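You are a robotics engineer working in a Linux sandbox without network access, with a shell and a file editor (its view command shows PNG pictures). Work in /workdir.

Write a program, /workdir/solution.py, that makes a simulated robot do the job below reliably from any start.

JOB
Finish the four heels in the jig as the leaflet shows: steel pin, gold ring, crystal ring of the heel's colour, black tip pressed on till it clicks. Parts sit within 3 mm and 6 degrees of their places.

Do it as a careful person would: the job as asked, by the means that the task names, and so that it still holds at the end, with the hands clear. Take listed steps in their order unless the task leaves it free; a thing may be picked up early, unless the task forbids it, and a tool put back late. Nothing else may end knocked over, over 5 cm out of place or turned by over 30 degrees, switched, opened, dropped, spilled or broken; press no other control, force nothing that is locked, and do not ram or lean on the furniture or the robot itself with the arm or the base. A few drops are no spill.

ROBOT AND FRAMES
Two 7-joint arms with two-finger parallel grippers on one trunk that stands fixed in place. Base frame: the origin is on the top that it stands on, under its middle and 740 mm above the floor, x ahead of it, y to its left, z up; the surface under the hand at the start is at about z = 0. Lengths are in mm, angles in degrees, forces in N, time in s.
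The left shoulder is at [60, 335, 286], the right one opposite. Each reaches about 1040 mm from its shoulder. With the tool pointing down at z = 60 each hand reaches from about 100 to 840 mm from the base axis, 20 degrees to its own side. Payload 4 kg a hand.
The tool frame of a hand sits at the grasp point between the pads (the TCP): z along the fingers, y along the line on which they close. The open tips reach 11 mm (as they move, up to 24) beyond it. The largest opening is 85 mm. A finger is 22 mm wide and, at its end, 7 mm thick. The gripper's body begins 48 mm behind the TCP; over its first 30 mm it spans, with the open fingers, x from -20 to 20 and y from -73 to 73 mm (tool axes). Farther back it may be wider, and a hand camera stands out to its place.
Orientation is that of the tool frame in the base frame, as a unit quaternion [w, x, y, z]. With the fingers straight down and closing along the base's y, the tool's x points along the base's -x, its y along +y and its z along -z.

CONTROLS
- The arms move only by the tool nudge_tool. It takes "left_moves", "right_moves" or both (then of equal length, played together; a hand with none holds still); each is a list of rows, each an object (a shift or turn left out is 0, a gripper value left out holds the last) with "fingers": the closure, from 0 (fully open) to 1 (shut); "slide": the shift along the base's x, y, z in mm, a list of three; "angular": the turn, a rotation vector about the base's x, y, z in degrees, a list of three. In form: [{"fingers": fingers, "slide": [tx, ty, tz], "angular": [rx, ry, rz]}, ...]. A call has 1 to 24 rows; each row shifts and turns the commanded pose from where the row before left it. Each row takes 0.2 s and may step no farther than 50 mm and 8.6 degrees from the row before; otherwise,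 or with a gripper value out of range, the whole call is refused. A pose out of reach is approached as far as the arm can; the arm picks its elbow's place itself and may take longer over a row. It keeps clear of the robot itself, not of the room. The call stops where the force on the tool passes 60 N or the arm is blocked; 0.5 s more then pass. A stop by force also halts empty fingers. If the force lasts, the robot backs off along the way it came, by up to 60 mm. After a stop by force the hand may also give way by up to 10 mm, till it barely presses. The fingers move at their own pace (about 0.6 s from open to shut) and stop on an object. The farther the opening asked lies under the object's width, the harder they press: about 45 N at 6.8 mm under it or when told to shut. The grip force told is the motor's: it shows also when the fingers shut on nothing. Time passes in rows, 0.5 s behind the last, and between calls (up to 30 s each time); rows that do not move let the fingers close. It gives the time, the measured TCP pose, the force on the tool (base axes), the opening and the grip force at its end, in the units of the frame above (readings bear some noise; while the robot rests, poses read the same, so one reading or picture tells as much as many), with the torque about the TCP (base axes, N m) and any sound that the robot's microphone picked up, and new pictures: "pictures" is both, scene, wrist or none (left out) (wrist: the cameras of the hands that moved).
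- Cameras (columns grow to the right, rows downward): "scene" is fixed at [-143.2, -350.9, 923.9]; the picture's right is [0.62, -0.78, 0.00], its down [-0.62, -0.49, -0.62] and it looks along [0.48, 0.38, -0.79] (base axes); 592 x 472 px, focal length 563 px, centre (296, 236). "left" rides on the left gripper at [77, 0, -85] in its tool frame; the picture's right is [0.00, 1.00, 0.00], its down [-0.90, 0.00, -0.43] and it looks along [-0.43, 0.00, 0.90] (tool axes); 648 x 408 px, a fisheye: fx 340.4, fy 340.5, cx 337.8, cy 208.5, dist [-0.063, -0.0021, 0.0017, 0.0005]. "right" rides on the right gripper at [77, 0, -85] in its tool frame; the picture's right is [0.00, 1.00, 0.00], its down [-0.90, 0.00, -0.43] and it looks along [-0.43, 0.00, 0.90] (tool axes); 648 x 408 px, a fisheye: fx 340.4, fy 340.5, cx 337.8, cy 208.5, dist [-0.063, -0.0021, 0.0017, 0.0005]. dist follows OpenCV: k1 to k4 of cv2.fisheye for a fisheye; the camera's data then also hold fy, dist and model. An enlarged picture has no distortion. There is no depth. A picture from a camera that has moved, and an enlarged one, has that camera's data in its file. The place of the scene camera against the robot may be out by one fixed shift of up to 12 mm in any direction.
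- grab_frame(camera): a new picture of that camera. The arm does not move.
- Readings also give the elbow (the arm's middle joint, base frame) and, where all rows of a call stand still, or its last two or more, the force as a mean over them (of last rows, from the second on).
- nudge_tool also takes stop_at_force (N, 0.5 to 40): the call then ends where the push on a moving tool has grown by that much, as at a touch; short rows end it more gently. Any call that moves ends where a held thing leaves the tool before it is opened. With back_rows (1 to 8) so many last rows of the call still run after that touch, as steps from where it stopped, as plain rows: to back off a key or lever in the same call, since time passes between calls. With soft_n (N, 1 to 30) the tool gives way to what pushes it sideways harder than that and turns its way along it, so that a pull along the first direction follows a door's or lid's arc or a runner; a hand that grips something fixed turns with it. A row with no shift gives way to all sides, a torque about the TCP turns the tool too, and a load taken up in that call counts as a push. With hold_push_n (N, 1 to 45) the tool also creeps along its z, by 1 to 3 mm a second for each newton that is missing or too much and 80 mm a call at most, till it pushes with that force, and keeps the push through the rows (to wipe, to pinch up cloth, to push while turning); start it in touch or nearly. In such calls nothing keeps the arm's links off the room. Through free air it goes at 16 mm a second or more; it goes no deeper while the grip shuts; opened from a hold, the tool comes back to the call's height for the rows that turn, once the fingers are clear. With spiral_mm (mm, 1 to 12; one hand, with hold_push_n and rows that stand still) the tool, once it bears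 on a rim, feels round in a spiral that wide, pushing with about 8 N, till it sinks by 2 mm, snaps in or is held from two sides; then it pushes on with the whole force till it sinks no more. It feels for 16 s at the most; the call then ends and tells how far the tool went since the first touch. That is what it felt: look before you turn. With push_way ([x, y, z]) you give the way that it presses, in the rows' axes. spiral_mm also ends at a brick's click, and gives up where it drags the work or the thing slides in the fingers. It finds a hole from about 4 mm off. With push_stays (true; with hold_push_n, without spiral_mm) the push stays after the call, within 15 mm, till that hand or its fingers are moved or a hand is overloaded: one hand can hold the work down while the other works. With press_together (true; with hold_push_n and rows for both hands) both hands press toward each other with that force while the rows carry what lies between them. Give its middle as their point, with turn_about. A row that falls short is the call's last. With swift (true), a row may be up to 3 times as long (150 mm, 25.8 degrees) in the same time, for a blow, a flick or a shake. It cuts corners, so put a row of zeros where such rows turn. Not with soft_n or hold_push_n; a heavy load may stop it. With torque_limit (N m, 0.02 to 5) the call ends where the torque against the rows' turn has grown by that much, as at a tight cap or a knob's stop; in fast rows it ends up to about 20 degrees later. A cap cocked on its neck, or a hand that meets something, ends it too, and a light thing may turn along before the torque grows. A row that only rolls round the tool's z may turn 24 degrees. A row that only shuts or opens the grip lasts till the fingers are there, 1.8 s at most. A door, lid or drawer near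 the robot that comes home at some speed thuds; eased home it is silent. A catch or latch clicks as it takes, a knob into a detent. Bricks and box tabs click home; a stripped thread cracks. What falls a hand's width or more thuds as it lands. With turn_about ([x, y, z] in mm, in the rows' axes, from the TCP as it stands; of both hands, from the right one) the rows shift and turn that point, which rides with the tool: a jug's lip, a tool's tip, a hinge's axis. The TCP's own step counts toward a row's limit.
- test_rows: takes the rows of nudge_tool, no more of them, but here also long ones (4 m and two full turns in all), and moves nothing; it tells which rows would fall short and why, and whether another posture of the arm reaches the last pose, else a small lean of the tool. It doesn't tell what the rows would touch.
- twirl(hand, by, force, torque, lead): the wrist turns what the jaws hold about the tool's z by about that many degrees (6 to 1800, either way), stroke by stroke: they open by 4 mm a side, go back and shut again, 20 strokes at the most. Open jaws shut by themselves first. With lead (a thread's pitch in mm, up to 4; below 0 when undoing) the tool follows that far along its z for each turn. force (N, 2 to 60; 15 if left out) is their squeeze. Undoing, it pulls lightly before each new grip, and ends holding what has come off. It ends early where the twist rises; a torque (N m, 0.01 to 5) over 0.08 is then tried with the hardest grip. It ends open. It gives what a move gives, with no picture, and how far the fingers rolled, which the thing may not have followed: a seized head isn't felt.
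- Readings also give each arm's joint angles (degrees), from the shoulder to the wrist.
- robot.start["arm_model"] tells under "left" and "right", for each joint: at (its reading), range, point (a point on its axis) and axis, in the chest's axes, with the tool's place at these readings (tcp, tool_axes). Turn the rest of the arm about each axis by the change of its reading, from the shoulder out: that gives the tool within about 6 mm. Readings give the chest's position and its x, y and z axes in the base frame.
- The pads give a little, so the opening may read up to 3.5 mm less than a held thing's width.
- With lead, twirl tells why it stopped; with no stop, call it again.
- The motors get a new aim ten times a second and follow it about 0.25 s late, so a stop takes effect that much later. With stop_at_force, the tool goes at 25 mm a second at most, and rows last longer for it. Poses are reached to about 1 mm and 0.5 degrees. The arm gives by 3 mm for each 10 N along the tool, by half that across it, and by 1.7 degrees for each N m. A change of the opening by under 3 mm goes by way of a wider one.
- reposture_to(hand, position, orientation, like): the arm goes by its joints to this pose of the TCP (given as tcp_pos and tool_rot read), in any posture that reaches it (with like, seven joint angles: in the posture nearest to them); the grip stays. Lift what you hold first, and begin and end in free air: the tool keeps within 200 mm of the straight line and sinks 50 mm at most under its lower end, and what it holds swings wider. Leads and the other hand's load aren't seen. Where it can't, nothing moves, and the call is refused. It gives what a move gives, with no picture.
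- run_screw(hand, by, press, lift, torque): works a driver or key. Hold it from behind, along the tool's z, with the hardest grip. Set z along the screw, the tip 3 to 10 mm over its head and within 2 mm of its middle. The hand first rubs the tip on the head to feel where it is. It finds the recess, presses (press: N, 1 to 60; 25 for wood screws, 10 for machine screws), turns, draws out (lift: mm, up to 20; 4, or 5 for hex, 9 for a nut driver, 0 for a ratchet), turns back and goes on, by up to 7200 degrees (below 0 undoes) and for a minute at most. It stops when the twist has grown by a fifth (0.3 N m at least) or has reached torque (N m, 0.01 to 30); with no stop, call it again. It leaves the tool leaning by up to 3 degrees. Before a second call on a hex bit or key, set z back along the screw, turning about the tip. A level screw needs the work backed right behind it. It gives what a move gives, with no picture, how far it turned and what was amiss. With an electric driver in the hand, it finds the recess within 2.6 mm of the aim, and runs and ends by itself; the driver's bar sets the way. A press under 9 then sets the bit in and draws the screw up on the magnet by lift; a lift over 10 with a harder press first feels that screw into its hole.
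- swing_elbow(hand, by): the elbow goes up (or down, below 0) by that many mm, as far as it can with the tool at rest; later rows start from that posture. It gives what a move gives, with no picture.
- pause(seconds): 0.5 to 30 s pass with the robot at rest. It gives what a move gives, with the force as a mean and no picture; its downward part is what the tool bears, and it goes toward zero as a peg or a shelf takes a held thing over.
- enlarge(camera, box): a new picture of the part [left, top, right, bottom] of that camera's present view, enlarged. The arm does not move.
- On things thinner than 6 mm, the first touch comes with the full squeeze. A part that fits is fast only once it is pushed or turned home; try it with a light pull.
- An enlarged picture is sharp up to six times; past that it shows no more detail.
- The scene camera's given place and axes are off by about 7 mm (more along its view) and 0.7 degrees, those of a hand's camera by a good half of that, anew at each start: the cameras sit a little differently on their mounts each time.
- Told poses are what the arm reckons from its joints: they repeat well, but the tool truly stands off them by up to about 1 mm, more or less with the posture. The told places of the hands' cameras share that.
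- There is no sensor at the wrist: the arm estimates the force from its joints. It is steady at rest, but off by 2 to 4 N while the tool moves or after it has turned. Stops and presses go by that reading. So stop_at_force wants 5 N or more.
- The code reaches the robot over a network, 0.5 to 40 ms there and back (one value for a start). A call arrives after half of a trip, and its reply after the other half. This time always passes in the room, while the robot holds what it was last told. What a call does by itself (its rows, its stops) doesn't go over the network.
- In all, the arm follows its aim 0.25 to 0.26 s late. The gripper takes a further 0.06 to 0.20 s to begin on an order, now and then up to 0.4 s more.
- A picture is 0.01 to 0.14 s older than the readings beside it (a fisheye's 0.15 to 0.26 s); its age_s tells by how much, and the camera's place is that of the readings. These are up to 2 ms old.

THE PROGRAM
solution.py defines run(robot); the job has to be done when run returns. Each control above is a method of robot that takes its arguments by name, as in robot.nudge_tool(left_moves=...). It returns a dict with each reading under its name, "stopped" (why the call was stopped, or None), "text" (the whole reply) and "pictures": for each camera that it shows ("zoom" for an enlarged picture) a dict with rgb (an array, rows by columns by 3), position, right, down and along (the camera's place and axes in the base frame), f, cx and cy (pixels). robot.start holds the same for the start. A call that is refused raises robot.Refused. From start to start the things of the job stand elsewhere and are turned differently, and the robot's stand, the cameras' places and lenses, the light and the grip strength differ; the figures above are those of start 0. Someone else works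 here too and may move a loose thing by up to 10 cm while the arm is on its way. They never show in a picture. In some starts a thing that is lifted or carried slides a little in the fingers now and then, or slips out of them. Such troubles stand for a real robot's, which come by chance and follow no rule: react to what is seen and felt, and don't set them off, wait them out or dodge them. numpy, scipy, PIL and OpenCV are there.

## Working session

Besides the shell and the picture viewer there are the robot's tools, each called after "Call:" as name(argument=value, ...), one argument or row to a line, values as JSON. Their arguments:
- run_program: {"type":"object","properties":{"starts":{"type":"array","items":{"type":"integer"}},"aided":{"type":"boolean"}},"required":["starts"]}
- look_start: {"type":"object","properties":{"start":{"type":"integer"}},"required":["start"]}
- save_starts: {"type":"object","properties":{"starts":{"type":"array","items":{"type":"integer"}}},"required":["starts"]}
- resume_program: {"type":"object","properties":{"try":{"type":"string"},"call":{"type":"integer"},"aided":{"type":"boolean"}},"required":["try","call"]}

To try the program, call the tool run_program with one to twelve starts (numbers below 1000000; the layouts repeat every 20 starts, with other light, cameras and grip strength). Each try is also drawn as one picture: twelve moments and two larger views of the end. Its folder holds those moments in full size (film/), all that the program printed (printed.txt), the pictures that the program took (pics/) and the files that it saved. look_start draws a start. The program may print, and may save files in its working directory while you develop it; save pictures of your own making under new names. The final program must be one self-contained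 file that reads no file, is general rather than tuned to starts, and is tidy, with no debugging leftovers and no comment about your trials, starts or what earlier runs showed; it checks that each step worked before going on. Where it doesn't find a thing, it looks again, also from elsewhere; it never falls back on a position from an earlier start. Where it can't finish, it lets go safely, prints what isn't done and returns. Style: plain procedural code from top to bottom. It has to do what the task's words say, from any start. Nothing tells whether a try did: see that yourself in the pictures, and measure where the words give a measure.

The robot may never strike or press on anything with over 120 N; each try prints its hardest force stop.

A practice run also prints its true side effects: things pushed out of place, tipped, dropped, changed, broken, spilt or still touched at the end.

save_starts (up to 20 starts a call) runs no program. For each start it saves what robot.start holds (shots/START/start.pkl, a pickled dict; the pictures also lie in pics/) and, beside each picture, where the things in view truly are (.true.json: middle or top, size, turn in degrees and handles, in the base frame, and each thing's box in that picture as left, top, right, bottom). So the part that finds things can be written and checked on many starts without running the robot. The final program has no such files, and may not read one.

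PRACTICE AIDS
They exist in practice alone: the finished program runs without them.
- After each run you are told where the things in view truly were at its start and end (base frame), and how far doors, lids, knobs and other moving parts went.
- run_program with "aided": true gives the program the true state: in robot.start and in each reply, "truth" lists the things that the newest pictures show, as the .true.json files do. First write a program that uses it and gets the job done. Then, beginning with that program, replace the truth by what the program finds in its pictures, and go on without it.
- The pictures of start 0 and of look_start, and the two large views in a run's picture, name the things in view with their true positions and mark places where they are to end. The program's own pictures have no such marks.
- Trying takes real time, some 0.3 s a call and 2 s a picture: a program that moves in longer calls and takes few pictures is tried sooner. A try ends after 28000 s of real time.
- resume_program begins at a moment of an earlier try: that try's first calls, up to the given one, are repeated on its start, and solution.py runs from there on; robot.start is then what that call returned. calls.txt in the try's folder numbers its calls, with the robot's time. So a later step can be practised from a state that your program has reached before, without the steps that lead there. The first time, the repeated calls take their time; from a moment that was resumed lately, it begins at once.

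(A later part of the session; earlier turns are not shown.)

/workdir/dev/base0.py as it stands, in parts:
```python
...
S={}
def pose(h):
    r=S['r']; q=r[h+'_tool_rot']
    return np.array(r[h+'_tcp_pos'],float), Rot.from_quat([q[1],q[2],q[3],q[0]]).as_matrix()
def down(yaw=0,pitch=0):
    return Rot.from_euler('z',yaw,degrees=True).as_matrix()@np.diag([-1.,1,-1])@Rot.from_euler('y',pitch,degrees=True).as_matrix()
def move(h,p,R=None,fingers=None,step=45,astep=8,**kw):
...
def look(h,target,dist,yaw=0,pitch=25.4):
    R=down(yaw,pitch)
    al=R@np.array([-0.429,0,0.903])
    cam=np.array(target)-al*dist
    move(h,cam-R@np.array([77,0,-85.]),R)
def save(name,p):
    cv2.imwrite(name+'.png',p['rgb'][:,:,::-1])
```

View /workdir/pics/m1.png

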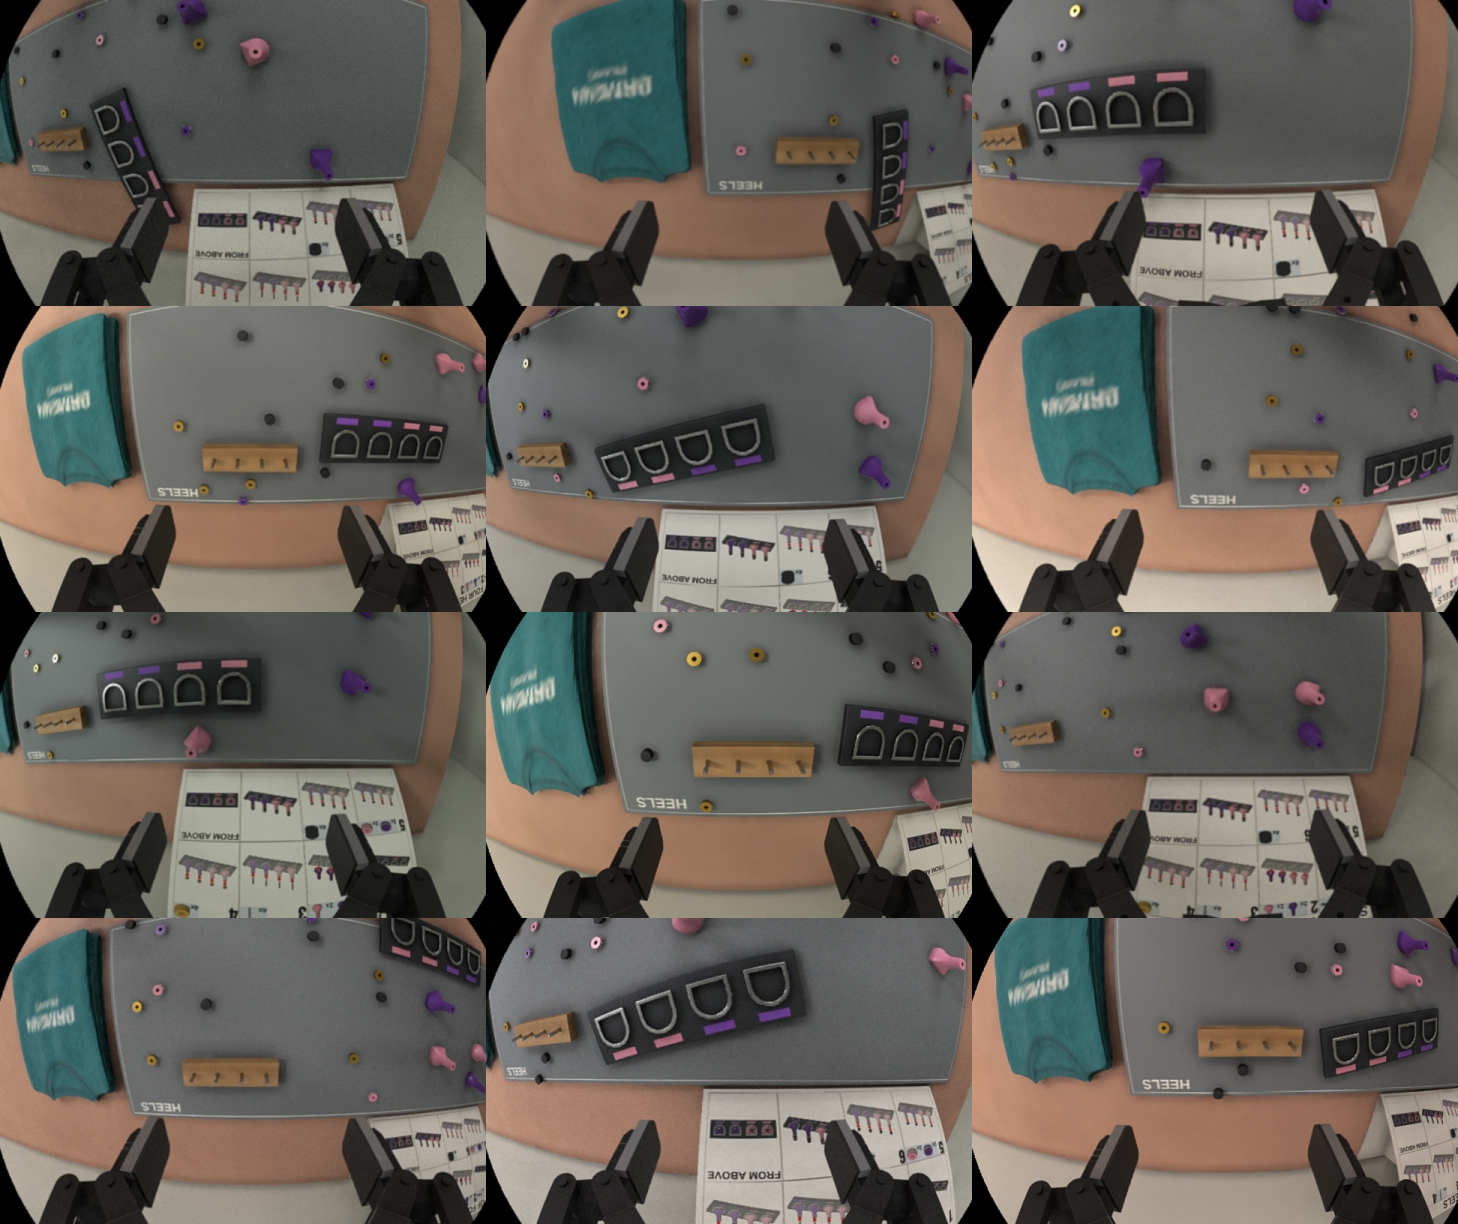

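```bash
cd /workdir; grep -v '^\.\.\.' $(ls -d runs/* | tail -1)/printed.txt | cut -c1-1500
```

```text
[440.  139.4 159.7] [0.11 0.23 0.  ]
cmd [0. 0. 0.] got [-0.1  0.  -0.1] rot [-0.11 -0.23  0.  ] F [1.0, -0.9, 0.8] dt 0.70 real 0.64 None
cmd [0. 0. 0.] got [0.  0.  0.1] rot [0. 0. 0.] F [0.7, -1.0, 0.6] dt 0.70 real 0.65 None
cmd [0. 0. 0.] got [0. 0. 0.] rot [0. 0. 0.] F [0.6, -1.1, 0.7] dt 0.70 real 0.55 None
cmd [0.3 0.  0. ] got [0. 0. 0.] rot [0. 0. 0.] F [0.8, -0.9, 0.6] dt 0.70 real 0.51 None
cmd [0.3 0.  0. ] got [0. 0. 0.] rot [0. 0. 0.] F [0.8, -1.0, 0.5] dt 0.70 real 0.67 None
cmd [0.3 0.  0. ] got [1.  0.7 0.1] rot [0. 0. 0.] F [0.5, -1.4, 0.8] dt 0.70 real 1.20 None
cmd [0.3 0.  0. ] got [-0.1  0.  -0.1] rot [0. 0. 0.] F [0.8, -1.6, 0.8] dt 0.70 real 0.62 None
cmd [-0.3  0.   0. ] got [0. 0. 0.] rot [0. 0. 0.] F [0.6, -1.6, 1.0] dt 0.70 real 0.67 None
cmd [-0.3  0.   0. ] got [0. 0. 0.] rot [0. 0. 0.] F [0.9, -1.6, 0.9] dt 0.70 real 0.61 None
cmd [-0.3  0.   0. ] got [-0.8 -0.6 -0.1] rot [0. 0. 0.] F [0.8, -2.1, 0.7] dt 0.70 real 0.62 None
cmd [-0.3  0.   0. ] got [0.1 0.  0.2] rot [0. 0. 0.] F [0.8, -2.0, 0.5] dt 0.70 real 0.62 None
cmd [0.  0.3 0. ] got [-0.1  0.  -0.1] rot [0. 0. 0.] F [1.0, -2.0, 0.6] dt 0.70 real 0.64 None
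cmd [0.  0.3 0. ] got [-0.6  0.7 -0.1] rot [0. 0. 0.] F [0.6, -2.1, 0.5] dt 0.70 real 0.67 None
cmd [0.  0.3 0. ] got [0.  0.  0.1] rot [0. 0. 0.] F [0.5, -2.1, 0.6] dt 0.70 real 1.38 None
cmd [ 0.  -0.3  0. ] got [-0.1  0.   0. ] rot [0. 0. 0.] F [0.5, -2.1, 0.7] dt 0.70 real 0.72 None
cmd [ 0.  -0.3  0. ] got [0. 0. 0.] rot [0. 0. 0.] F [0.3, -2.1, 0.6] dt 0.70 real 0.71 None
cmd [ 0.  -0.3  0. ] got [ 0.6 -0.7  0.1] rot [0. 0. 0.] F [0.2, -2.2, 0.7] dt 0.70 real 0.64 None
cmd [ 0.  0. -5.] got [-0.1  0.8 -4.9] rot [0. 0. 0.] F [0.1, -1.3, 1.0] dt 0.70 real 0.62 None
cmd [ 0.  0. -5.] got [-0.1 -0.6 -5.5] rot [0.   0.   0.11] F [0.0, -1.4, 0.6] dt 0.70 real 0.65 None
cmd [ 0.  0. -5.] got [ 0.3 -0.1 -4.8] rot [-0.    0.11 -0.11] F [-1.1, -1.6, -0.1] dt 0.70 real 0.65 None
cmd [ 0.  0. -5.] got [ 0.2 -0.1 -4.6] rot [ 0.   -0.11  0.  ] F [-1.8, -1.3, -0.6] dt 0.70 real 0.67 None
cmd [ 0.  0. 20.] got [-0.2  0.  20.1] rot [ 0.   -0.11  0.  ] F [0.0, -0.7, -1.3] dt 0.80 real 1.24 None
cmd [1. 0. 0.] got [0.9 0.7 0.1] rot [0.   0.11 0.  ] F [0.3, -0.7, -1.0] dt 0.70 real 0.55 None
cmd [0. 1. 0.] got [-0.1 -0.1 -0.1] rot [0. 0. 0.] F [0.2, -0.8, -1.2] dt 0.70 real 0.63 None
cmd [-1.  0.  0.] got [-0.6  0.8  0. ] rot [0. 0. 0.] F [0.6, -0.6, -0.9] dt 0.70 real 0.75 None
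cmd [ 0. -1.  0.] got [-0.1 -1.6  0. ] rot [0. 0. 0.] F [0.0, -1.0, -1.3] dt 0.70 real 0.64 None
cmd [40.  0.  0.] got [40.2  0.3 -0.6] rot [0.   0.11 0.11] F [2.1, -1.0, 0.6] dt 0.80 real 0.78 None
cmd [-40.   0.   0.] got [-40.4   0.4   0.2] rot [ 0.   -0.23 -0.11] F [1.0, -1.2, -0.6] dt 0.70 real 0.74 None
cmd [ 0. 40.  0.] got [-0.4 39.9  0.1] rot [-0.23  0.11 -0.  ] F [0.8, -2.3, 0.4] dt 0.70 real 1.23 None
cmd [  0. -40.   0.] got [  0.5 -40.3   0.2] rot [0.34 0.   0.  ] F [0.8, -0.6, 0.3] dt 0.70 real 0.72 None
cmd [0. 0. 0.] got [ 0.   0.2 -0.1] rot [-0.11  0.    0.  ] F [0.2, -0.1, 0.3] dt 1.10 real 0.94 None
cmd [  0.   0. -20.] got [ -0.5  -0.1 -20.1] rot [0. 0. 0.] F [0.7, 0.0, -0.4] dt 2.50 real 1.95 None
cmd [ 0.  0. 20.] got [ 0.5 -0.1 20.3] rot [0. 0. 0.] F [0.7, -1.9, -0.6] dt 1.30 real 1.76 None
cmd [0. 0. 0.] got [ 0.   0.1 -0.2] rot [0. 0. 0.] F [0.7, -1.5, -0.2] dt 4.50 real 3.32 None
{'stopped': None, 'text': 'left hand would fall short: row 1, 2, 4 (row 1: joint 4 at its end (1 is at the shoulder); short by 139.0 mm and 0.0 degrees; another posture of the arm reaches the last pose)', 'left hand would fall short': 'row 1, 2, 4 (row 1: joint 4 at its end (1 is at the shoulder); short by 139.0 mm and 0.0 degrees; another posture of the arm reaches the last pose)', 'truth': [{'name': 'heel jig', 'centre': [445.0, 70.0, 19.0], 'size': [300.0, 90.0, 20.0], 'yaw': -90.0, 'tilt': 0, 'foot_top_z': [9.0, 29.0]}, {'name': 'pink heel', 'centre': [410.0, 386.0, 42.0], 'size': [40.0, 40.0, 65.0], 'yaw': -148.0, 'tilt': 0, 'foot_top_z': [9.0, 74.0]}, {'name': 'steel heel pin', 'centre': [480.0, -145.0, 39.0], 'size': [6.0, 6.0, 47.0], 'yaw': -90.0, 'tilt': 0, 'foot_top_z': [15.0, 62.0]}, {'name': 'gold ring', 'centre': [271.0, 147.0, 13.0], 'size': [18.0, 18.0, 8.0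], 'yaw': -165.0, 'tilt': 0, 'foot_top_z': [9.0, 17.0]}, {'name': 'pink crystal ring', 'centre': [191.0, 149.0, 4.0], 'size': [20.0, 20.0, 8.0], 'yaw': -154.0, 'tilt': 0, 'foot_top_z': [0.0, 8.0]}, {'name': 'pink heel', 'centre': [316.0, 456.0, 42.0], 'size': [40.0, 40.0, 65.0], 'yaw': -8.0, 'tilt': 0, 'foot_top_z': [9.0, 74.0]}, {'name': 'steel heel pin', 'centre': [480.0, -185.0, 39.0], 'size': [6.0, 6.0, 47.0], 'yaw': -90.0, 'tilt': 0, 'foot_top_z': [15.0, 62.0]}, {'name': 'gold ring', 'centre': [251.0, -312.0, 13.0], 'size': [18.0, 18.0, 8.0], 'yaw': 54.0, 'tilt': 0, 'foot_top_z': [9.0, 17.0]}, {'name': '
{'stopped': None, 'text': 'every row is in reach', 'every row is in reach': '', 'truth': [{'name': 'heel jig', 'centre': [445.0, 70.0, 19.0], 'size': [300.0, 90.0, 20.0], 'yaw': -90.0, 'tilt': 0, 'foot_top_z': [9.0, 29.0]}, {'name': 'pink heel', 'centre': [410.0, 386.0, 42.0], 'size': [40.0, 40.0, 65.0], 'yaw': -148.0, 'tilt': 0, 'foot_top_z': [9.0, 74.0]}, {'name': 'steel heel pin', 'centre': [480.0, -145.0, 39.0], 'size': [6.0, 6.0, 47.0], 'yaw': -90.0, 'tilt': 0, 'foot_top_z': [15.0, 62.0]}, {'name': 'gold ring', 'centre': [271.0, 147.0, 13.0], 'size': [18.0, 18.0, 8.0], 'yaw': -165.0, 'tilt': 0, 'foot_top_z': [9.0, 17.0]}, {'name': 'pink crystal ring', 'centre': [191.0, 149.0, 4.0], 'size': [20.0, 20.0, 8.0], 'yaw': -154.0, 'tilt': 0, 'foot_top_z': [0.0, 8.0]}, {'name': 'pink heel', 'centre': [316.0, 456.0, 42.0], 'size': [40.0, 40.0, 65.0], 'yaw': -8.0, 'tilt': 0, 'foot_top_z': [9.0, 74.0]}, {'name': 'steel heel pin', 'centre': [480.0, -185.0, 39.0], 'size': [6.0, 6.0, 47.0], 'yaw': -90.0, 'tilt': 0, 'foot_top_z': [15.0, 62.0]}, {'name': 'gold ring', 'centre': [251.0, -312.0, 13.0], 'size': [18.0, 18.0, 8.0], 'yaw': 54.0, 'tilt': 0, 'foot_top_z': [9.0, 17.0]},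 {'name': 'pink crystal ring', 'centre': [303.0, 53.0, 13.0], 'size': [20.0, 20.0, 8.0], 'yaw': 151.0, 'tilt': 0, 'foot_top_z': [9.0, 17.0]}, {'name': 'purple heel', 'centre': [545.0, 297.0, 42.0], 'size': [40.0, 40.0, 65.0], 'yaw': 180.0, 'tilt': 0, 'foot_top_z': [9.0, 74.0]}, {'name': 'steel heel pin', 'centre': [
{'stopped': None, 'text': 'every row is in reach', 'every row is in reach': '', 'truth': [{'name': 'heel jig', 'centre': [445.0, 70.0, 19.0], 'size': [300.0, 90.0, 20.0], 'yaw': -90.0, 'tilt': 0, 'foot_top_z': [9.0, 29.0]}, {'name': 'pink heel', 'centre': [410.0, 386.0, 42.0], 'size': [40.0, 40.0, 65.0], 'yaw': -148.0, 'tilt': 0, 'foot_top_z': [9.0, 74.0]}, {'name': 'steel heel pin', 'centre': [480.0, -145.0, 39.0], 'size': [6.0, 6.0, 47.0], 'yaw': -90.0, 'tilt': 0, 'foot_top_z': [15.0, 62.0]}, {'name': 'gold ring', 'centre': [271.0, 147.0, 13.0], 'size': [18.0, 18.0, 8.0], 'yaw': -165.0, 'tilt': 0, 'foot_top_z': [9.0, 17.0]}, {'name': 'pink crystal ring', 'centre': [191.0, 149.0, 4.0], 'size': [20.0, 20.0, 8.0], 'yaw': -154.0, 'tilt': 0, 'foot_top_z': [0.0, 8.0]}, {'name': 'pink heel', 'centre': [316.0, 456.0, 42.0], 'size': [40.0, 40.0, 65.0], 'yaw': -8.0, 'tilt': 0, 'foot_top_z': [9.0, 74.0]}, {'name': 'steel heel pin', 'centre': [480.0, -185.0, 39.0], 'size': [6.0, 6.0, 47.0], 'yaw': -90.0, 'tilt': 0, 'foot_top_z': [15.0, 62.0]}, {'name': 'gold ring', 'centre': [251.0, -312.0, 13.0], 'size': [18.0, 18.0, 8.0], 'yaw': 54.0, 'tilt': 0, 'foot_top_z': [9.0, 17.0]}, {'name': 'pink crystal ring', 'centre': [303.0, 53.0, 13.0], 'size': [20.0, 20.0, 8.0], 'yaw': 151.0, 'tilt': 0, 'foot_top_z': [9.0, 17.0]}, {'name': 'purple heel', 'centre': [545.0, 297.0, 42.0], 'size': [40.0, 40.0, 65.0], 'yaw': 180.0, 'tilt': 0, 'foot_top_z': [9.0, 74.0]}, {'name': 'steel heel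 pin', 'centre': [
dict_keys(['stopped', 'text', 'time', 'left_tcp_pos', 'left_tool_rot', 'left_wrist_force', 'left_mean force', 'left_ft_torque', 'left_grip_width', 'left_grasp_force', 'left_joint angles', 'left_elbow', 'right_tcp_pos', 'right_tool_rot', 'right_wrist_force', 'right_mean force', 'right_ft_torque', 'right_grip_width', 'right_grasp_force', 'right_joint angles', 'right_elbow', "left joints allow a turn about the tool's z of", 'chest position', 'chest axes', 'truth', 'pictures'])
```

```bash
cd /workdir; cat >> dev/base0.py <<'EOF'
LOG=[]
MR=np.array([[0,-0.9028,-0.43],[1,0,0],[0,-0.43,0.9028]])
def fish(h,P):
    p,R=pose(h); c=(np.atleast_2d(P)-p-R@np.array([77,0,-85.]))@(R@MR)
    r=np.hypot(c[:,0],c[:,1])+1e-9; t=np.arctan2(r,c[:,2]); td=t*(1-0.063*t**2-0.0021*t**4+0.0017*t**6+0.0005*t**8)
    return c[:,:2]*(td/r)[:,None]*340.4+[337.8,208.5], np.linalg.norm(c,axis=1)
def rec(name,h,p):
    d={k:v for k,v in S['r'].items() if k not in('pictures','text','arm_model')}
    p=dict(p); p['png']=cv2.imencode('.png',p.pop('rgb')[:,:,::-1])[1]
    LOG.append(dict(name=name,hand=h,r=d,pic=p))
def zoom(name,h,P,rad):
    uv,d=fish(h,P); u,v=uv[0]; w=max(54,340*rad/d[0])
    box=[int(max(0,u-w)),int(max(0,v-w)),int(min(648,u+w)),int(min(408,v+w))]
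    r=S['robot'].enlarge(camera=h,box=box); rec(name,h,r['pictures']['zoom']); LOG[-1]['box']=box; LOG[-1]['truth']=r.get('truth')
def raw(name,h):
    r=S['robot'].grab_frame(camera=h); rec(name,h,r['pictures'][h]); LOG[-1]['truth']=r.get('truth')
def dump(): pickle.dump(LOG,open('log.pkl','wb'))
def still(h,n=1,**kw):
    S['r']=S['robot'].nudge_tool(**{h+'_moves':[dict(kw)]*n})
EOF
cat dev/base0.py > solution.py; cat >> solution.py <<'EOF'
def run(robot):
    S['robot']=robot; S['r']=robot.start
    t0=time.time()
    J=np.array(robot.start['truth'][0]['centre']); J[2]=21
    h='left'
    move('right',[350,-350,330])
    for yaw in [0,45,90,135,180]:
        sg=1 if robot.start['left_joint angles'][6]>0 else -1
        move(h,J+[-10,0,130],down(sg*yaw)); still(h); zoom('roll',h,J+[-10,0,0],90)
    raw('raw',h)
    move(h,J+[-10,0,130],down(sg*90))
    for yaw,pitch,d in [(90,25,230),(90,-15,230),(0,-15,230),(0,25,230),(0,45,230),(0,25,330),(0,0,230)]:
        look(h,J+[-10,0,0],d,sg*yaw,pitch); still(h); zoom('look',h,J+[-10,0,0],90)
    for d in [[70,0,130],[30,70,130],[30,-70,130],[30,0,70],[30,0,220]]:
        move(h,J+d,down()); zoom('shift',h,J+[-10,0,0],90); 
    still(h,3); zoom('shift',h,J+[-10,0,0],90); raw('raw',h)
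    look(h,J+[-10,35,0],160,0,25); still(h); zoom('pocket',h,J+[-10,35,0],45)
    move(h,J+[-120,-250,200],down()); still(h)
    p,R=pose(h)
    zoom('fl',h,p+R@[0,45,-5],25); zoom('fr',h,p+R@[0,-45,-5],25)
    for f in [.3,.5,.6,.7,.8,.9,1.]:
        still(h,2,fingers=f); print(f,S['r']['left_grip_width'],S['r']['left_grasp_force'],S['r']['time'])
        if f in(.6,.8,1.): zoom('fc',h,p+R@[0,0,10],25)
    dump(); print(t0,time.time())
EOF
```

```text
(no output)
```

Call:
run_program(
  starts=[0,10,11],
  aided=true,
)

```text
start 0: the program ran to its end; ended at 57 s after 69 calls; force stops 0; side effects: none; picture: runs/005_start0/film.png
truly, at the start (base frame, mm): heel jig middle [445.0, 70.0, 19.0], turned -90.0 degrees; pink heel middle [410.0, 386.0, 42.0], turned -148.0 degrees; steel heel pin middle [480.0, -145.0, 39.0], turned -90.0 degrees; gold ring middle [271.0, 147.0, 13.0], turned -165.0 degrees; pink crystal ring middle [191.0, 149.0, 4.0], turned -154.0 degrees; pink heel middle [316.0, 456.0, 42.0], turned -8.0 degrees; steel heel pin middle [480.0, -185.0, 39.0], turned -90.0 degrees; gold ring middle [251.0, -312.0, 13.0], turned 54.0 degrees; pink crystal ring middle [303.0, 53.0, 13.0], turned 151.0 degrees; purple heel middle [545.0, 297.0, 42.0], turned 180.0 degrees; steel heel pin middle [480.0, -225.0, 39.0], turned -90.0 degrees; gold ring middle [356.0, 85.0, 13.0], turned -70.0 degrees; purple crystal ring middle [306.0, -3.0, 13.0], turned 75.0 degrees; purple heel middle [272.0, 236.0, 42.0], turned -114.0 degrees; steel heel pin middle [480.0, -265.0, 39.0], turned -90.0 degrees; gold ring middle [208.0, -148.0, 13.0], turned 89.0 degrees
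truly, at the end (base frame, mm): heel jig middle [445.0, 70.0, 19.0], turned -90.0 degrees; pink heel middle [410.0, 386.0, 42.0], turned -148.0 degrees; steel heel pin middle [480.0, -145.0, 39.0], turned -90.0 degrees; gold ring middle [271.0, 147.0, 13.0], turned -165.0 degrees; pink crystal ring middle [191.0, 149.0, 4.0], turned -154.0 degrees; pink heel middle [316.0, 456.0, 42.0], turned -8.0 degrees; steel heel pin middle [480.0, -185.0, 39.0], turned -90.0 degrees; gold ring middle [251.0, -312.0, 13.0], turned 54.0 degrees; pink crystal ring middle [303.0, 53.0, 13.0], turned 151.0 degrees; purple heel middle [545.0, 297.0, 42.0], turned 180.0 degrees; steel heel pin middle [480.0, -225.0, 39.0], turned -90.0 degrees; gold ring middle [356.0, 85.0, 13.0], turned -70.0 degrees; purple crystal ring middle [306.0, -3.0, 13.0], turned 75.0 degrees; purple heel middle [272.0, 236.0, 42.0], turned -114.0 degrees; steel heel pin middle [480.0, -265.0, 39.0], turned -90.0 degrees; gold ring middle [208.0, -148.0, 13.0], turned 89.0 degrees
0.3 59.2 0.1 49.9
0.5 42.2 0.1 51.2
0.6 34.6 0.1 52.5
0.7 25.3 0.1 53.7
0.8 17.3 0.0 54.8
0.9 9.0 0.1 55.9
1.0 0.0 36.3 57.0
1797977867.9466414 1797977972.797928

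start 10: the program ran to its end; ended at 55 s after 69 calls; force stops 0; side effects: none; picture: runs/005_start10/film.png
truly, at the start (base frame, mm): heel jig middle [445.0, 170.0, 19.0], turned -90.0 degrees; pink heel middle [306.0, 235.0, 42.0], turned -104.0 degrees; steel heel pin middle [480.0, -45.0, 39.0], turned -90.0 degrees; gold ring middle [250.0, 98.0, 13.0], turned 146.0 degrees; pink crystal ring middle [576.0, -128.0, 13.0], turned 19.0 degrees; pink heel middle [252.0, 542.0, 42.0], turned 172.0 degrees; steel heel pin middle [480.0, -85.0, 39.0], turned -90.0 degrees; gold ring middle [348.0, 83.0, 13.0], turned 38.0 degrees; pink crystal ring middle [199.0, 45.0, 9.0], turned 179.0 degrees; purple heel middle [513.0, 501.0, 42.0], turned 145.0 degrees; steel heel pin middle [480.0, -125.0, 39.0], turned -90.0 degrees; gold ring middle [549.0, -193.0, 13.0], turned 101.0 degrees; purple crystal ring middle [288.0, -31.0, 13.0], turned -122.0 degrees; purple heel middle [269.0, 408.0, 42.0], turned -164.0 degrees; steel heel pin middle [480.0, -165.0, 39.0], turned -90.0 degrees; gold ring middle [193.0, -85.0, 4.0], turned 19.0 degrees
truly, at the end (base frame, mm): heel jig middle [445.0, 170.0, 19.0], turned -90.0 degrees; pink heel middle [306.0, 235.0, 42.0], turned -104.0 degrees; steel heel pin middle [480.0, -45.0, 39.0], turned -90.0 degrees; gold ring middle [250.0, 98.0, 13.0], turned 146.0 degrees; pink crystal ring middle [576.0, -128.0, 13.0], turned 19.0 degrees; pink heel middle [252.0, 542.0, 42.0], turned 172.0 degrees; steel heel pin middle [480.0, -85.0, 39.0], turned -90.0 degrees; gold ring middle [348.0, 83.0, 13.0], turned 38.0 degrees; pink crystal ring middle [199.0, 45.0, 9.0], turned 179.0 degrees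; purple heel middle [513.0, 501.0, 42.0], turned 145.0 degrees; steel heel pin middle [480.0, -125.0, 39.0], turned -90.0 degrees; gold ring middle [549.0, -193.0, 13.0], turned 101.0 degrees; purple crystal ring middle [288.0, -31.0, 13.0], turned -122.0 degrees; purple heel middle [269.0, 408.0, 42.0], turned -164.0 degrees; steel heel pin middle [480.0, -165.0, 39.0], turned -90.0 degrees; gold ring middle [193.0, -85.0, 4.0], turned 19.0 degrees
0.3 59.1 0.0 48.1
0.5 42.2 0.1 49.2
0.6 34.3 0.1 50.3
0.7 25.1 0.1 51.5
0.8 17.2 0.1 52.6
0.9 8.9 0.1 53.8
1.0 0.0 24.8 54.9
1797977868.161434 1797977968.9003327

start 11: the program ran to its end; ended at 61 s after 69 calls; force stops 0; side effects: none; picture: runs/005_start11/film.png
truly, at the start (base frame, mm): heel jig middle [445.0, 170.0, 19.0], turned -90.0 degrees; pink heel middle [246.0, 246.0, 42.0], turned 96.0 degrees; steel heel pin middle [480.0, -45.0, 39.0], turned -90.0 degrees; gold ring middle [362.0, 81.0, 13.0], turned -179.0 degrees; pink crystal ring middle [288.0, 139.0, 13.0], turned 168.0 degrees; pink heel middle [511.0, 534.0, 42.0], turned 156.0 degrees; steel heel pin middle [480.0, -85.0, 39.0], turned -90.0 degrees; gold ring middle [535.0, -166.0, 13.0], turned -102.0 degrees; pink crystal ring middle [543.0, 104.0, 13.0], turned 79.0 degrees; purple heel middle [345.0, 521.0, 42.0], turned 86.0 degrees; steel heel pin middle [480.0, -125.0, 39.0], turned -90.0 degrees; gold ring middle [191.0, -130.0, 4.0], turned 98.0 degrees; purple crystal ring middle [217.0, 55.0, 13.0], turned 164.0 degrees; purple heel middle [253.0, 328.0, 42.0], turned 23.0 degrees; steel heel pin middle [480.0, -165.0, 39.0], turned -90.0 degrees; gold ring middle [208.0, -191.0, 13.0], turned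 -126.0 degrees
truly, at the end (base frame, mm): heel jig middle [445.0, 170.0, 19.0], turned -90.0 degrees; pink heel middle [246.0, 246.0, 42.0], turned 96.0 degrees; steel heel pin middle [480.0, -45.0, 39.0], turned -90.0 degrees; gold ring middle [362.0, 81.0, 13.0], turned -179.0 degrees; pink crystal ring middle [288.0, 139.0, 13.0], turned 168.0 degrees; pink heel middle [511.0, 534.0, 42.0], turned 156.0 degrees; steel heel pin middle [480.0, -85.0, 39.0], turned -90.0 degrees; gold ring middle [535.0, -166.0, 13.0], turned -102.0 degrees; pink crystal ring middle [543.0, 104.0, 13.0], turned 79.0 degrees; purple heel middle [345.0, 521.0, 42.0], turned 86.0 degrees; steel heel pin middle [480.0, -125.0, 39.0], turned -90.0 degrees; gold ring middle [191.0, -130.0, 4.0], turned 98.0 degrees; purple crystal ring middle [217.0, 55.0, 13.0], turned 164.0 degrees; purple heel middle [253.0, 328.0, 42.0], turned 23.0 degrees; steel heel pin middle [480.0, -165.0, 39.0], turned -90.0 degrees; gold ring middle [208.0, -191.0, 13.0], turned -126.0 degrees
0.3 59.1 0.0 53.8
0.5 42.3 0.0 54.9
0.6 34.3 0.0 56.2
0.7 25.2 0.1 57.4
0.8 17.1 0.2 58.5
0.9 8.4 0.1 59.6
1.0 0.0 18.7 60.7
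1797977869.2987075 1797977975.0138268
```

```bash
cd /workdir; cat > dev/util.py <<'EOF'
import numpy as np, cv2, pickle
from scipy.spatial.transform import Rotation as Rot
np.set_printoptions(precision=2,suppress=True,linewidth=200)
def load(d):
    L=pickle.load(open(d+'/log.pkl','rb'))
    for l in L: l['pic']['rgb']=cv2.imdecode(l['pic'].pop('png'),1)[:,:,::-1].copy()
    return L
def mont(ims,cols,size,out='/workdir/pics/m1.png',labels=None):
    w,h=size if isinstance(size,tuple) else (size,size)
    ims=[cv2.resize(np.ascontiguousarray(i),(w,h),interpolation=cv2.INTER_AREA) for i in ims]
    if labels:
        for i,l in zip(ims,labels): cv2.putText(i,str(l),(3,14),0,.45,(255,255,0),1,cv2.LINE_AA)
    while len(ims)%cols: ims.append(ims[0]*0)
    cv2.imwrite(out,np.vstack([np.hstack(ims[i:i+cols]) for i in range(0,len(ims),cols)])[:,:,::-1])
def qR(q): return Rot.from_quat(list(q[1:])+[q[0]]).as_matrix()
def camR(p): return np.array([p['right'],p['down'],p['along']]).T
EOF
cat > dev/a1.py <<'EOF'
from util import *
L=load('../runs/005_start0')
s=pickle.load(open('../shots/0/start.pkl','rb'));M=s['arm_model']['left']
def fk(q):
    R=np.eye(3);t=np.zeros(3)
    for i in range(7):
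        a=np.array(M['axis'][i]);a/=np.linalg.norm(a);p=np.array(M['point'][i])
        Ri=Rot.from_rotvec(a*np.radians(q[i]-M['at'][i])).as_matrix()
        t=t+R@(p-Ri@p);R=R@Ri
    return R@M['tcp']+t+[0,0,285.8],R@np.array(M['tool_axes']).T
MR=np.array([[0,-0.9028,-0.43],[1,0,0],[0,-0.43,0.9028]])
for l in L:
    r=l['r'];R=qR(r['left_tool_rot']);p=l['pic']
    f,Rf=fk(r['left_joint angles'])
    Z=MR.T@R.T@camR(p)
    print(l['name'],R.T@(p['position']-r['left_tcp_pos']),p['position']-r['left_tcp_pos']-R@[77,0,-85],'fk',f-r['left_tcp_pos'],l.get('box'),Rot.from_matrix(Z).as_rotvec(degrees=True),p['f'],p['cx'],p['cy'],p['rgb'].shape[:2],np.round(r['left_joint angles']).astype(int))
mont([L[i]['pic']['rgb'] for i in [0,2,7,10,15,20,21,22,23,24,25]],4,400)
EOF
cd dev; python3 a1.py
```

```text
roll [ 76.1   0.3 -85.1] [0.9 0.3 0.1] fk [-0.29  0.05 -0.08] [204, 40, 472, 308] [ 0.06  0.02 -0.1 ] 685.1 323.4 416.4 (648, 648) [ 18  32 -24  97  16  54 131]
roll [ 75.91   0.04 -85.08] [0.74 0.8  0.08] fk [0.34 0.13 0.07] [202, 39, 471, 308] [0.04 0.02 0.  ] 680.9 327.5 417.7 (648, 648) [ 26  30 -12  98   7  53  94]
roll [ 76.36  -0.43 -85.12] [0.44 0.64 0.12] fk [ 0.43 -0.48  0.41] [203, 40, 470, 308] [-0.01  0.1  -0.1 ] 688.0 327.6 417.0 (648, 648) [34 30 -1 98  1 53 55]
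roll [ 77.11  -0.26 -85.37] [0.26 0.1  0.38] fk [-0.11  0.02  0.28] [205, 40, 473, 308] [-0.01  0.01 -0.04] 684.8 320.5 416.7 (648, 648) [43 29 12 99 -7 52 17]
roll [ 77.53  -0.52 -85.35] [0.53 0.52 0.35] fk [0.41 0.89 0.28] [203, 38, 470, 306] [-0.04  0.06 -0.01] 686.1 327.5 422.3 (648, 648) [ 50  30  23  99 -14  54 -22]
raw [ 77.53  -0.52 -85.35] [0.53 0.52 0.35] fk [0.41 0.89 0.28] None [-0.04  0.06 -0.01] 340.4 337.8 208.5 (408, 648) [ 50  30  23  99 -14  54 -22]
look [ 76.63  -0.5  -85.2 ] [0.5  0.43 0.03] fk [ 0.75 -0.05  0.49] [204, 74, 470, 341] [ 0.04  0.03 -0.08] 721.2 325.9 326.6 (648, 648) [ -1  28 -22 113 -24  35  92]
look [ 76.43  -0.66 -85.07] [0.66 0.54 0.21] fk [ 0.5  -0.03 -0.07] [204, 74, 471, 341] [-0.02  0.09 -0.05] 720.5 324.6 326.6 (648, 648) [53 41 12 82  4 68 45]
look [ 76.29   0.5  -84.92] [0.7  0.5  0.11] fk [ 0.03 -0.48  0.29] [204, 76, 470, 341] [ 0.07 -0.03 -0.07] 725.2 326.1 323.8 (648, 648) [ 40  22  -9 118  28  32 109]
look [ 76.58   0.4  -84.92] [ 0.34  0.4  -0.25] fk [ 0.5   0.29 -0.13] [205, 74, 471, 340] [-0.05  0.03  0.  ] 723.4 323.4 328.0 (648, 648) [ 14  51 -24  68   5  85 145]
look [ 77.09   0.66 -85.15] [0.04 0.66 0.17] fk [-0.18 -0.55  0.1 ] [204, 73, 472, 341] [ 0.06 -0.09 -0.08] 716.2 323.4 328.0 (648, 648) [ 15  75 -31  30   7 117 147]
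look [ 76.7    0.61 -85.28] [0.39 0.6  0.12] fk [-0.28 -0.08  0.15] [243, 117, 428, 302] [-0.01 -0.07  0.01] 1120.0 332.3 320.1 (648, 648) [ 16  47 -24  56   3 102 144]
look [ 76.4    0.31 -85.  ] [0.6  0.31 0.  ] fk [-0.17  0.24 -0.1 ] [205, 75, 471, 341] [0.1  0.05 0.01] 724.1 323.4 325.3 (648, 648) [ 12  33 -36 101  24  53 122]
shift [ 76.27   0.8  -85.15] [0.73 0.8  0.15] fk [ 0.54  0.93 -0.04] [196, 0, 481, 197] [ 0.08  0.02 -0.05] 591.0 322.0 571.0 (648, 648) [ 10  42 -35  82  25  63 131]
shift [ 76.19   0.18 -85.16] [0.81 0.18 0.16] fk [ 0.06 -0.62  0.21] [97, 0, 364, 251] [ 0.07  0.11 -0.09] 512.5 600.9 542.9 (648, 648) [  0  35 -37  97  24  56 134]
shift [ 76.24   0.79 -84.99] [ 0.76  0.79 -0.  ] fk [ 0.24  0.34 -0.04] [309, 0, 575, 252] [ 0.02 -0.09 -0.05] 522.1 52.4 543.0 (648, 648) [ 19  43 -35  81  26  65 122]
shift [ 76.53   0.71 -85.06] [0.47 0.71 0.05] fk [-0.51 -0.16 -0.2 ] [146, 0, 530, 329] [ 0.09  0.11 -0.02] 399.5 323.4 412.8 (648, 648) [ 11  43 -34  94  29  51 124]
shift [ 76.65   0.55 -84.9 ] [ 0.36  0.54 -0.11] fk [ 0.08  0.31 -0.21] [238, 0, 437, 199] [-0.    0.09 -0.06] 883.8 324.9 672.3 (648, 648) [  9  33 -38  82  20  73 132]
shift [ 76.62   0.62 -84.94] [ 0.39  0.62 -0.06] fk [-0.09  0.8  -0.31] [237, 0, 436, 199] [-0.03  0.03 -0.09] 882.8 328.4 672.3 (648, 648) [  9  33 -38  82  20  73 132]
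raw [ 76.62   0.62 -84.94] [ 0.39  0.62 -0.06] fk [-0.09  0.8  -0.31] None [-0.03  0.03 -0.09] 340.4 337.8 208.5 (408, 648) [  9  33 -38  82  20  73 132]
pocket [ 76.58   0.24 -85.14] [ 0.44  0.24 -0.05] fk [ 0.26  0.12 -0.28] [241, 112, 433, 304] [-0.04  0.02 -0.01] 1074.4 326.7 325.7 (648, 648) [  5  58 -36  74  18  77 140]
fl [ 76.    0.3 -85. ] [ 1.    0.31 -0.  ] fk [ 0.16 -0.43 -0.04] [398, 239, 539, 381] [ 0.06 -0.01  0.  ] 1041.9 -187.3 -81.6 (648, 648) [ 47  44 -34  63  24  79 102]
fr [ 76.    0.3 -85.1] [1.   0.31 0.1 ] fk [ 0.16 -0.43 -0.04] [135, 239, 277, 381] [ 0.06 -0.01  0.  ] 1029.4 834.5 -77.9 (648, 648) [ 47  44 -34  63  24  79 102]
fc [ 76.32   0.09 -85.31] [0.68 0.09 0.32] fk [-0.24  0.07 -0.25] [269, 217, 407, 356] [ 0.13  0.1  -0.06] 1430.4 322.9 -35.9 (648, 648) [ 47  44 -34  63  24  79 102]
fc [ 76.32   0.09 -85.31] [0.68 0.09 0.32] fk [-0.24  0.07 -0.25] [269, 217, 407, 356] [ 0.13  0.1  -0.06] 1430.4 322.9 -35.9 (648, 648) [ 47  44 -34  63  24  79 102]
fc [ 76.32   0.09 -85.31] [0.68 0.09 0.32] fk [-0.24  0.07 -0.25] [269, 217, 407, 356] [ 0.13  0.1  -0.06] 1430.4 322.9 -35.9 (648, 648) [ 47  44 -34  63  24  79 102]
```

View /workdir/pics/m1.png

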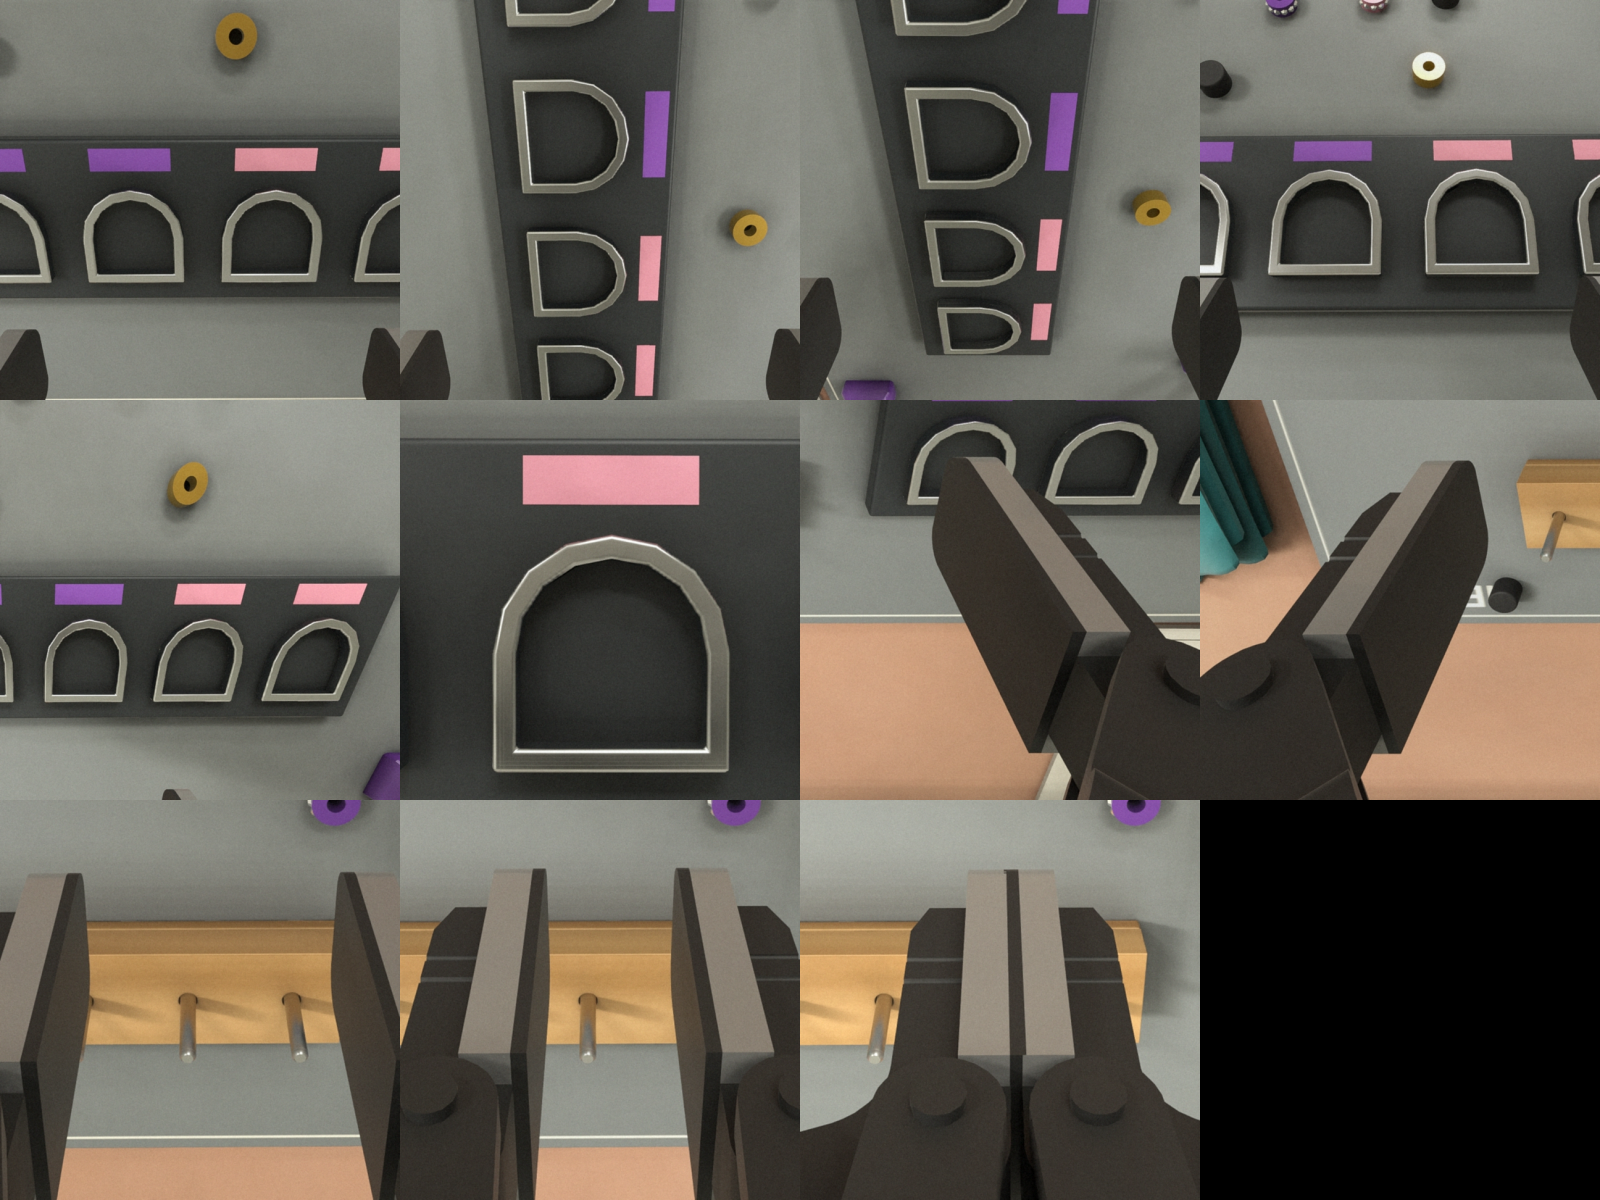

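```bash
cd /workdir/dev; cat > a2.py <<'EOF'
from util import *
from scipy.optimize import least_squares
from scipy.ndimage import map_coordinates, gaussian_filter1d
MR=np.array([[0,-0.9028,-0.43],[1,0,0],[0,-0.43,0.9028]]); MR/=np.linalg.norm(MR,axis=0)
MP=np.array([77,0,-85.])
def cam(l,m,alpha):
    p=l['pic'];Rc=Rot.from_matrix(camR(p)).as_matrix();R=Rc@MR.T
    t=np.array(l['r']['left_tcp_pos']); e=p['position']-t-R@MP
    return t+alpha*e+R@(MP+m[:3]), R@Rot.from_rotvec(m[3:6],degrees=True).as_matrix()@MR
def proj(l,m,alpha,P,fs=1):
    C,R=cam(l,m,alpha);c=(P-C)@R;p=l['pic']
    return c[:,:2]/c[:,2:]*p['f']*fs+[p['cx'],p['cy']]
def corners(j,g):
    R=Rot.from_rotvec(j[3:6],degrees=True).as_matrix()@Rot.from_euler('z',-90,degrees=True).as_matrix()
    return np.array([[[(k-1.5)*g[0]+a*g[1]/2,-36+b*g[2]/2,0] for a,b in[(-1,-1),(1,-1),(1,1),(-1,1)]] for k in range(4)])@R.T+j[:3]
def meas(l,uv):
    im=l['pic']['rgb'].astype(float);g=im[:,:,0]+im[:,:,2]
    if uv.min()<22 or uv.max()>626: return None
    for L in [22,4]:
        lines=[]
        for i in range(4):
            a,b=uv[i],uv[(i+1)%4];t=np.linspace(.3,.7,30) if L>5 else np.linspace(.12,.88,60);P=a+t[:,None]*(b-a)
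            n=np.array([b[1]-a[1],a[0]-b[0]]);n/=np.linalg.norm(n)
            if n@(a-uv.mean(0))<0:n=-n
            s=np.arange(-L,L+.1,.25);Q=P[:,None]+s[None,:,None]*n
            d=-gaussian_filter1d(map_coordinates(g,[Q[...,1],Q[...,0]],order=1),4,order=1,axis=1)
            k=d[:,1:-1].argmax(1)+1;r=np.arange(len(k));o=s[k]+.25*.5*(d[r,k-1]-d[r,k+1])/(d[r,k-1]-2*d[r,k]+d[r,k+1])
            E=P+o[:,None]*n if L<5 else P+np.median(o)*n
            v=cv2.fitLine(E.astype(np.float32),cv2.DIST_HUBER,0,.01,.01).ravel();nn=np.array([v[1],-v[0]])
            if L<5 and np.std((E-v[2:])@nn)>.5: return None
            lines.append(np.r_[nn,-nn@v[2:]])
        uv=np.array([np.cross(lines[i-1],lines[i]) for i in range(4)]);uv=uv[:,:2]/uv[:,2:]
    return uv
if __name__=='__main__':
  for st in [0,10,11]:
    L=load(f'../runs/005_start{st}');J=np.r_[L[0]['truth'][0]['centre'][:2],21,0,0,0]
    obs=[]
    for i,l in enumerate(L):
        if l['name'] in('roll','look','shift','pocket'):
            for k,c in enumerate(corners(J,[72,40,11])):
                uv=meas(l,proj(l,np.zeros(6),1,c))
                if uv is not None: obs.append((i,k,uv))
    def res(x,alpha,free):
        c=corners(x[6:12],[x[12] if free else 72,x[13],x[14]])
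        return np.concatenate([(proj(L[i],x[:6],x[15] if alpha is None else alpha,c[k],1+x[16]/100 if free else 1)-uv).ravel()/L[i]['pic']['f']*220 for i,k,uv in obs])
    for alpha,free in [(0,0),(1,0),(None,0),(None,1)]:
        s=least_squares(res,np.r_[np.zeros(6),J,72,40,11,1,0],args=(alpha,free),loss='soft_l1',f_scale=.2)
        print(st,alpha,len(obs),'med %.3f'%np.median(abs(s.fun)),s.x)
    r=s.fun.reshape(-1,4,2).mean(1);I=np.array([o[0] for o in obs])
    print(' '.join('%d:%s'%(i,np.median(r[I==i],0)) for i in np.unique(I)))
    np.save(f'cal{st}.npy',s.x)
EOF
python3 a2.py
```

```text
0 0 39 med 0.114 [ -5.32  -2.38   6.52  -0.35  -0.16  -0.03 445.63  69.95  21.07   0.03  -0.07   0.21 122.53  40.27  11.26   1.     0.  ]
0 1 39 med 0.117 [ -5.06  -2.34   6.05  -0.26  -0.18  -0.15 446.04  70.35  21.71   0.03  -0.08   0.33  68.17  40.26  11.26   1.     0.  ]
0 None 39 med 0.107 [ -5.3   -2.37   6.5   -0.34  -0.16  -0.04 445.65  69.97  21.12   0.03  -0.08   0.22  44.19  40.27  11.26   0.06   0.  ]
0 None 39 med 0.110 [ -4.87  -2.38   4.48  -0.34  -0.04  -0.01 445.68  69.96  21.09  -0.14  -0.01   0.18  71.95  40.25  11.25   0.05   1.02]
0:[0.   0.01] 1:[-0.    0.01] 2:[0.07 0.1 ] 3:[0.11 0.02] 4:[-0.18 -0.07] 6:[ 0.14 -0.07] 7:[-0.1  -0.12] 8:[-0.02 -0.19] 9:[-0.11 -0.03] 10:[ 0.14 -0.01] 11:[-0.28  0.19] 12:[ 0.01 -0.18] 13:[ 0.77 -2.01] 14:[-0.21  1.42] 15:[1.08 0.  ] 16:[-1.38  0.61] 17:[0.03 0.22] 18:[-0.   -0.02] 20:[ 0.19 -0.38]
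10 0 39 med 0.165 [ -3.05  -4.31   0.44  -0.25   0.19  -0.63 446.11 170.06  21.26  -0.03  -0.29   0.58  30.63  40.39  11.32   1.     0.  ]
10 1 39 med 0.184 [ -2.82  -4.42   0.08  -0.23   0.18  -0.67 446.98 169.57  21.7   -0.01  -0.25   0.66 181.85  40.44  11.34   1.     0.  ]
10 None 39 med 0.157 [ -2.95  -4.3    0.32  -0.23   0.18  -0.64 446.45 169.86  21.46  -0.02  -0.3    0.6  158.68  40.4   11.33   0.39   0.  ]
10 None 39 med 0.170 [ -1.81  -4.51  -3.57  -0.27   0.34  -0.66 446.52 169.82  21.4   -0.3   -0.24   0.62  72.08  40.43  11.34   0.49   1.82]
0:[ 0.1  -0.05] 1:[0.1  0.08] 2:[ 0.24 -0.13] 3:[-0.15 -0.08] 4:[0.04 0.07] 6:[ 0.19 -0.07] 7:[-0.19  0.05] 8:[ 0.01 -0.08] 9:[-0.18 -0.03] 10:[-0.09  0.11] 11:[-0.7   0.08] 12:[-0.22 -0.24] 14:[0.28 0.11] 15:[ 3.88 -0.28] 16:[-4.41  1.28] 17:[0.01 1.14] 18:[ 0.02 -0.03] 20:[ 0.57 -0.31]
11 0 37 med 0.082 [ -0.77  -0.56  -7.36   0.25  -0.37  -0.31 446.08 170.67  21.29   0.18  -0.3    0.17  45.48  40.17  11.18   1.     0.  ]
11 1 37 med 0.101 [ -0.16  -0.89  -7.48   0.18  -0.46  -0.37 445.31 171.12  21.84   0.14  -0.37   0.21  66.33  40.18  11.18   1.     0.  ]
11 None 37 med 0.094 [ -0.49  -0.71  -7.4    0.22  -0.41  -0.34 445.71 170.88  21.55   0.16  -0.34   0.19  77.46  40.18  11.18   0.47   0.  ]
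11 None 37 med 0.085 [ -0.16  -0.7   -8.94   0.22  -0.32  -0.32 445.64 170.91  21.54   0.28  -0.29   0.17  72.04  40.19  11.19   0.57   0.7 ]
0:[-0.04  0.15] 1:[0.03 0.13] 2:[-0.03 -0.1 ] 3:[0.04 0.03] 4:[-0.01  0.2 ] 6:[-0.01 -0.08] 7:[ 0.06 -0.08] 8:[ 0.1  -0.12] 9:[0.07 0.03] 10:[ 0.26 -0.12] 11:[-0.11 -0.  ] 12:[ 0.01 -0.14] 13:[ 0.39 -2.22] 14:[-0.65  0.58] 15:[-0.15  0.17] 16:[-0.21 -0.07] 17:[ 0.1  -0.01] 18:[ 0.1  -0.04]
```

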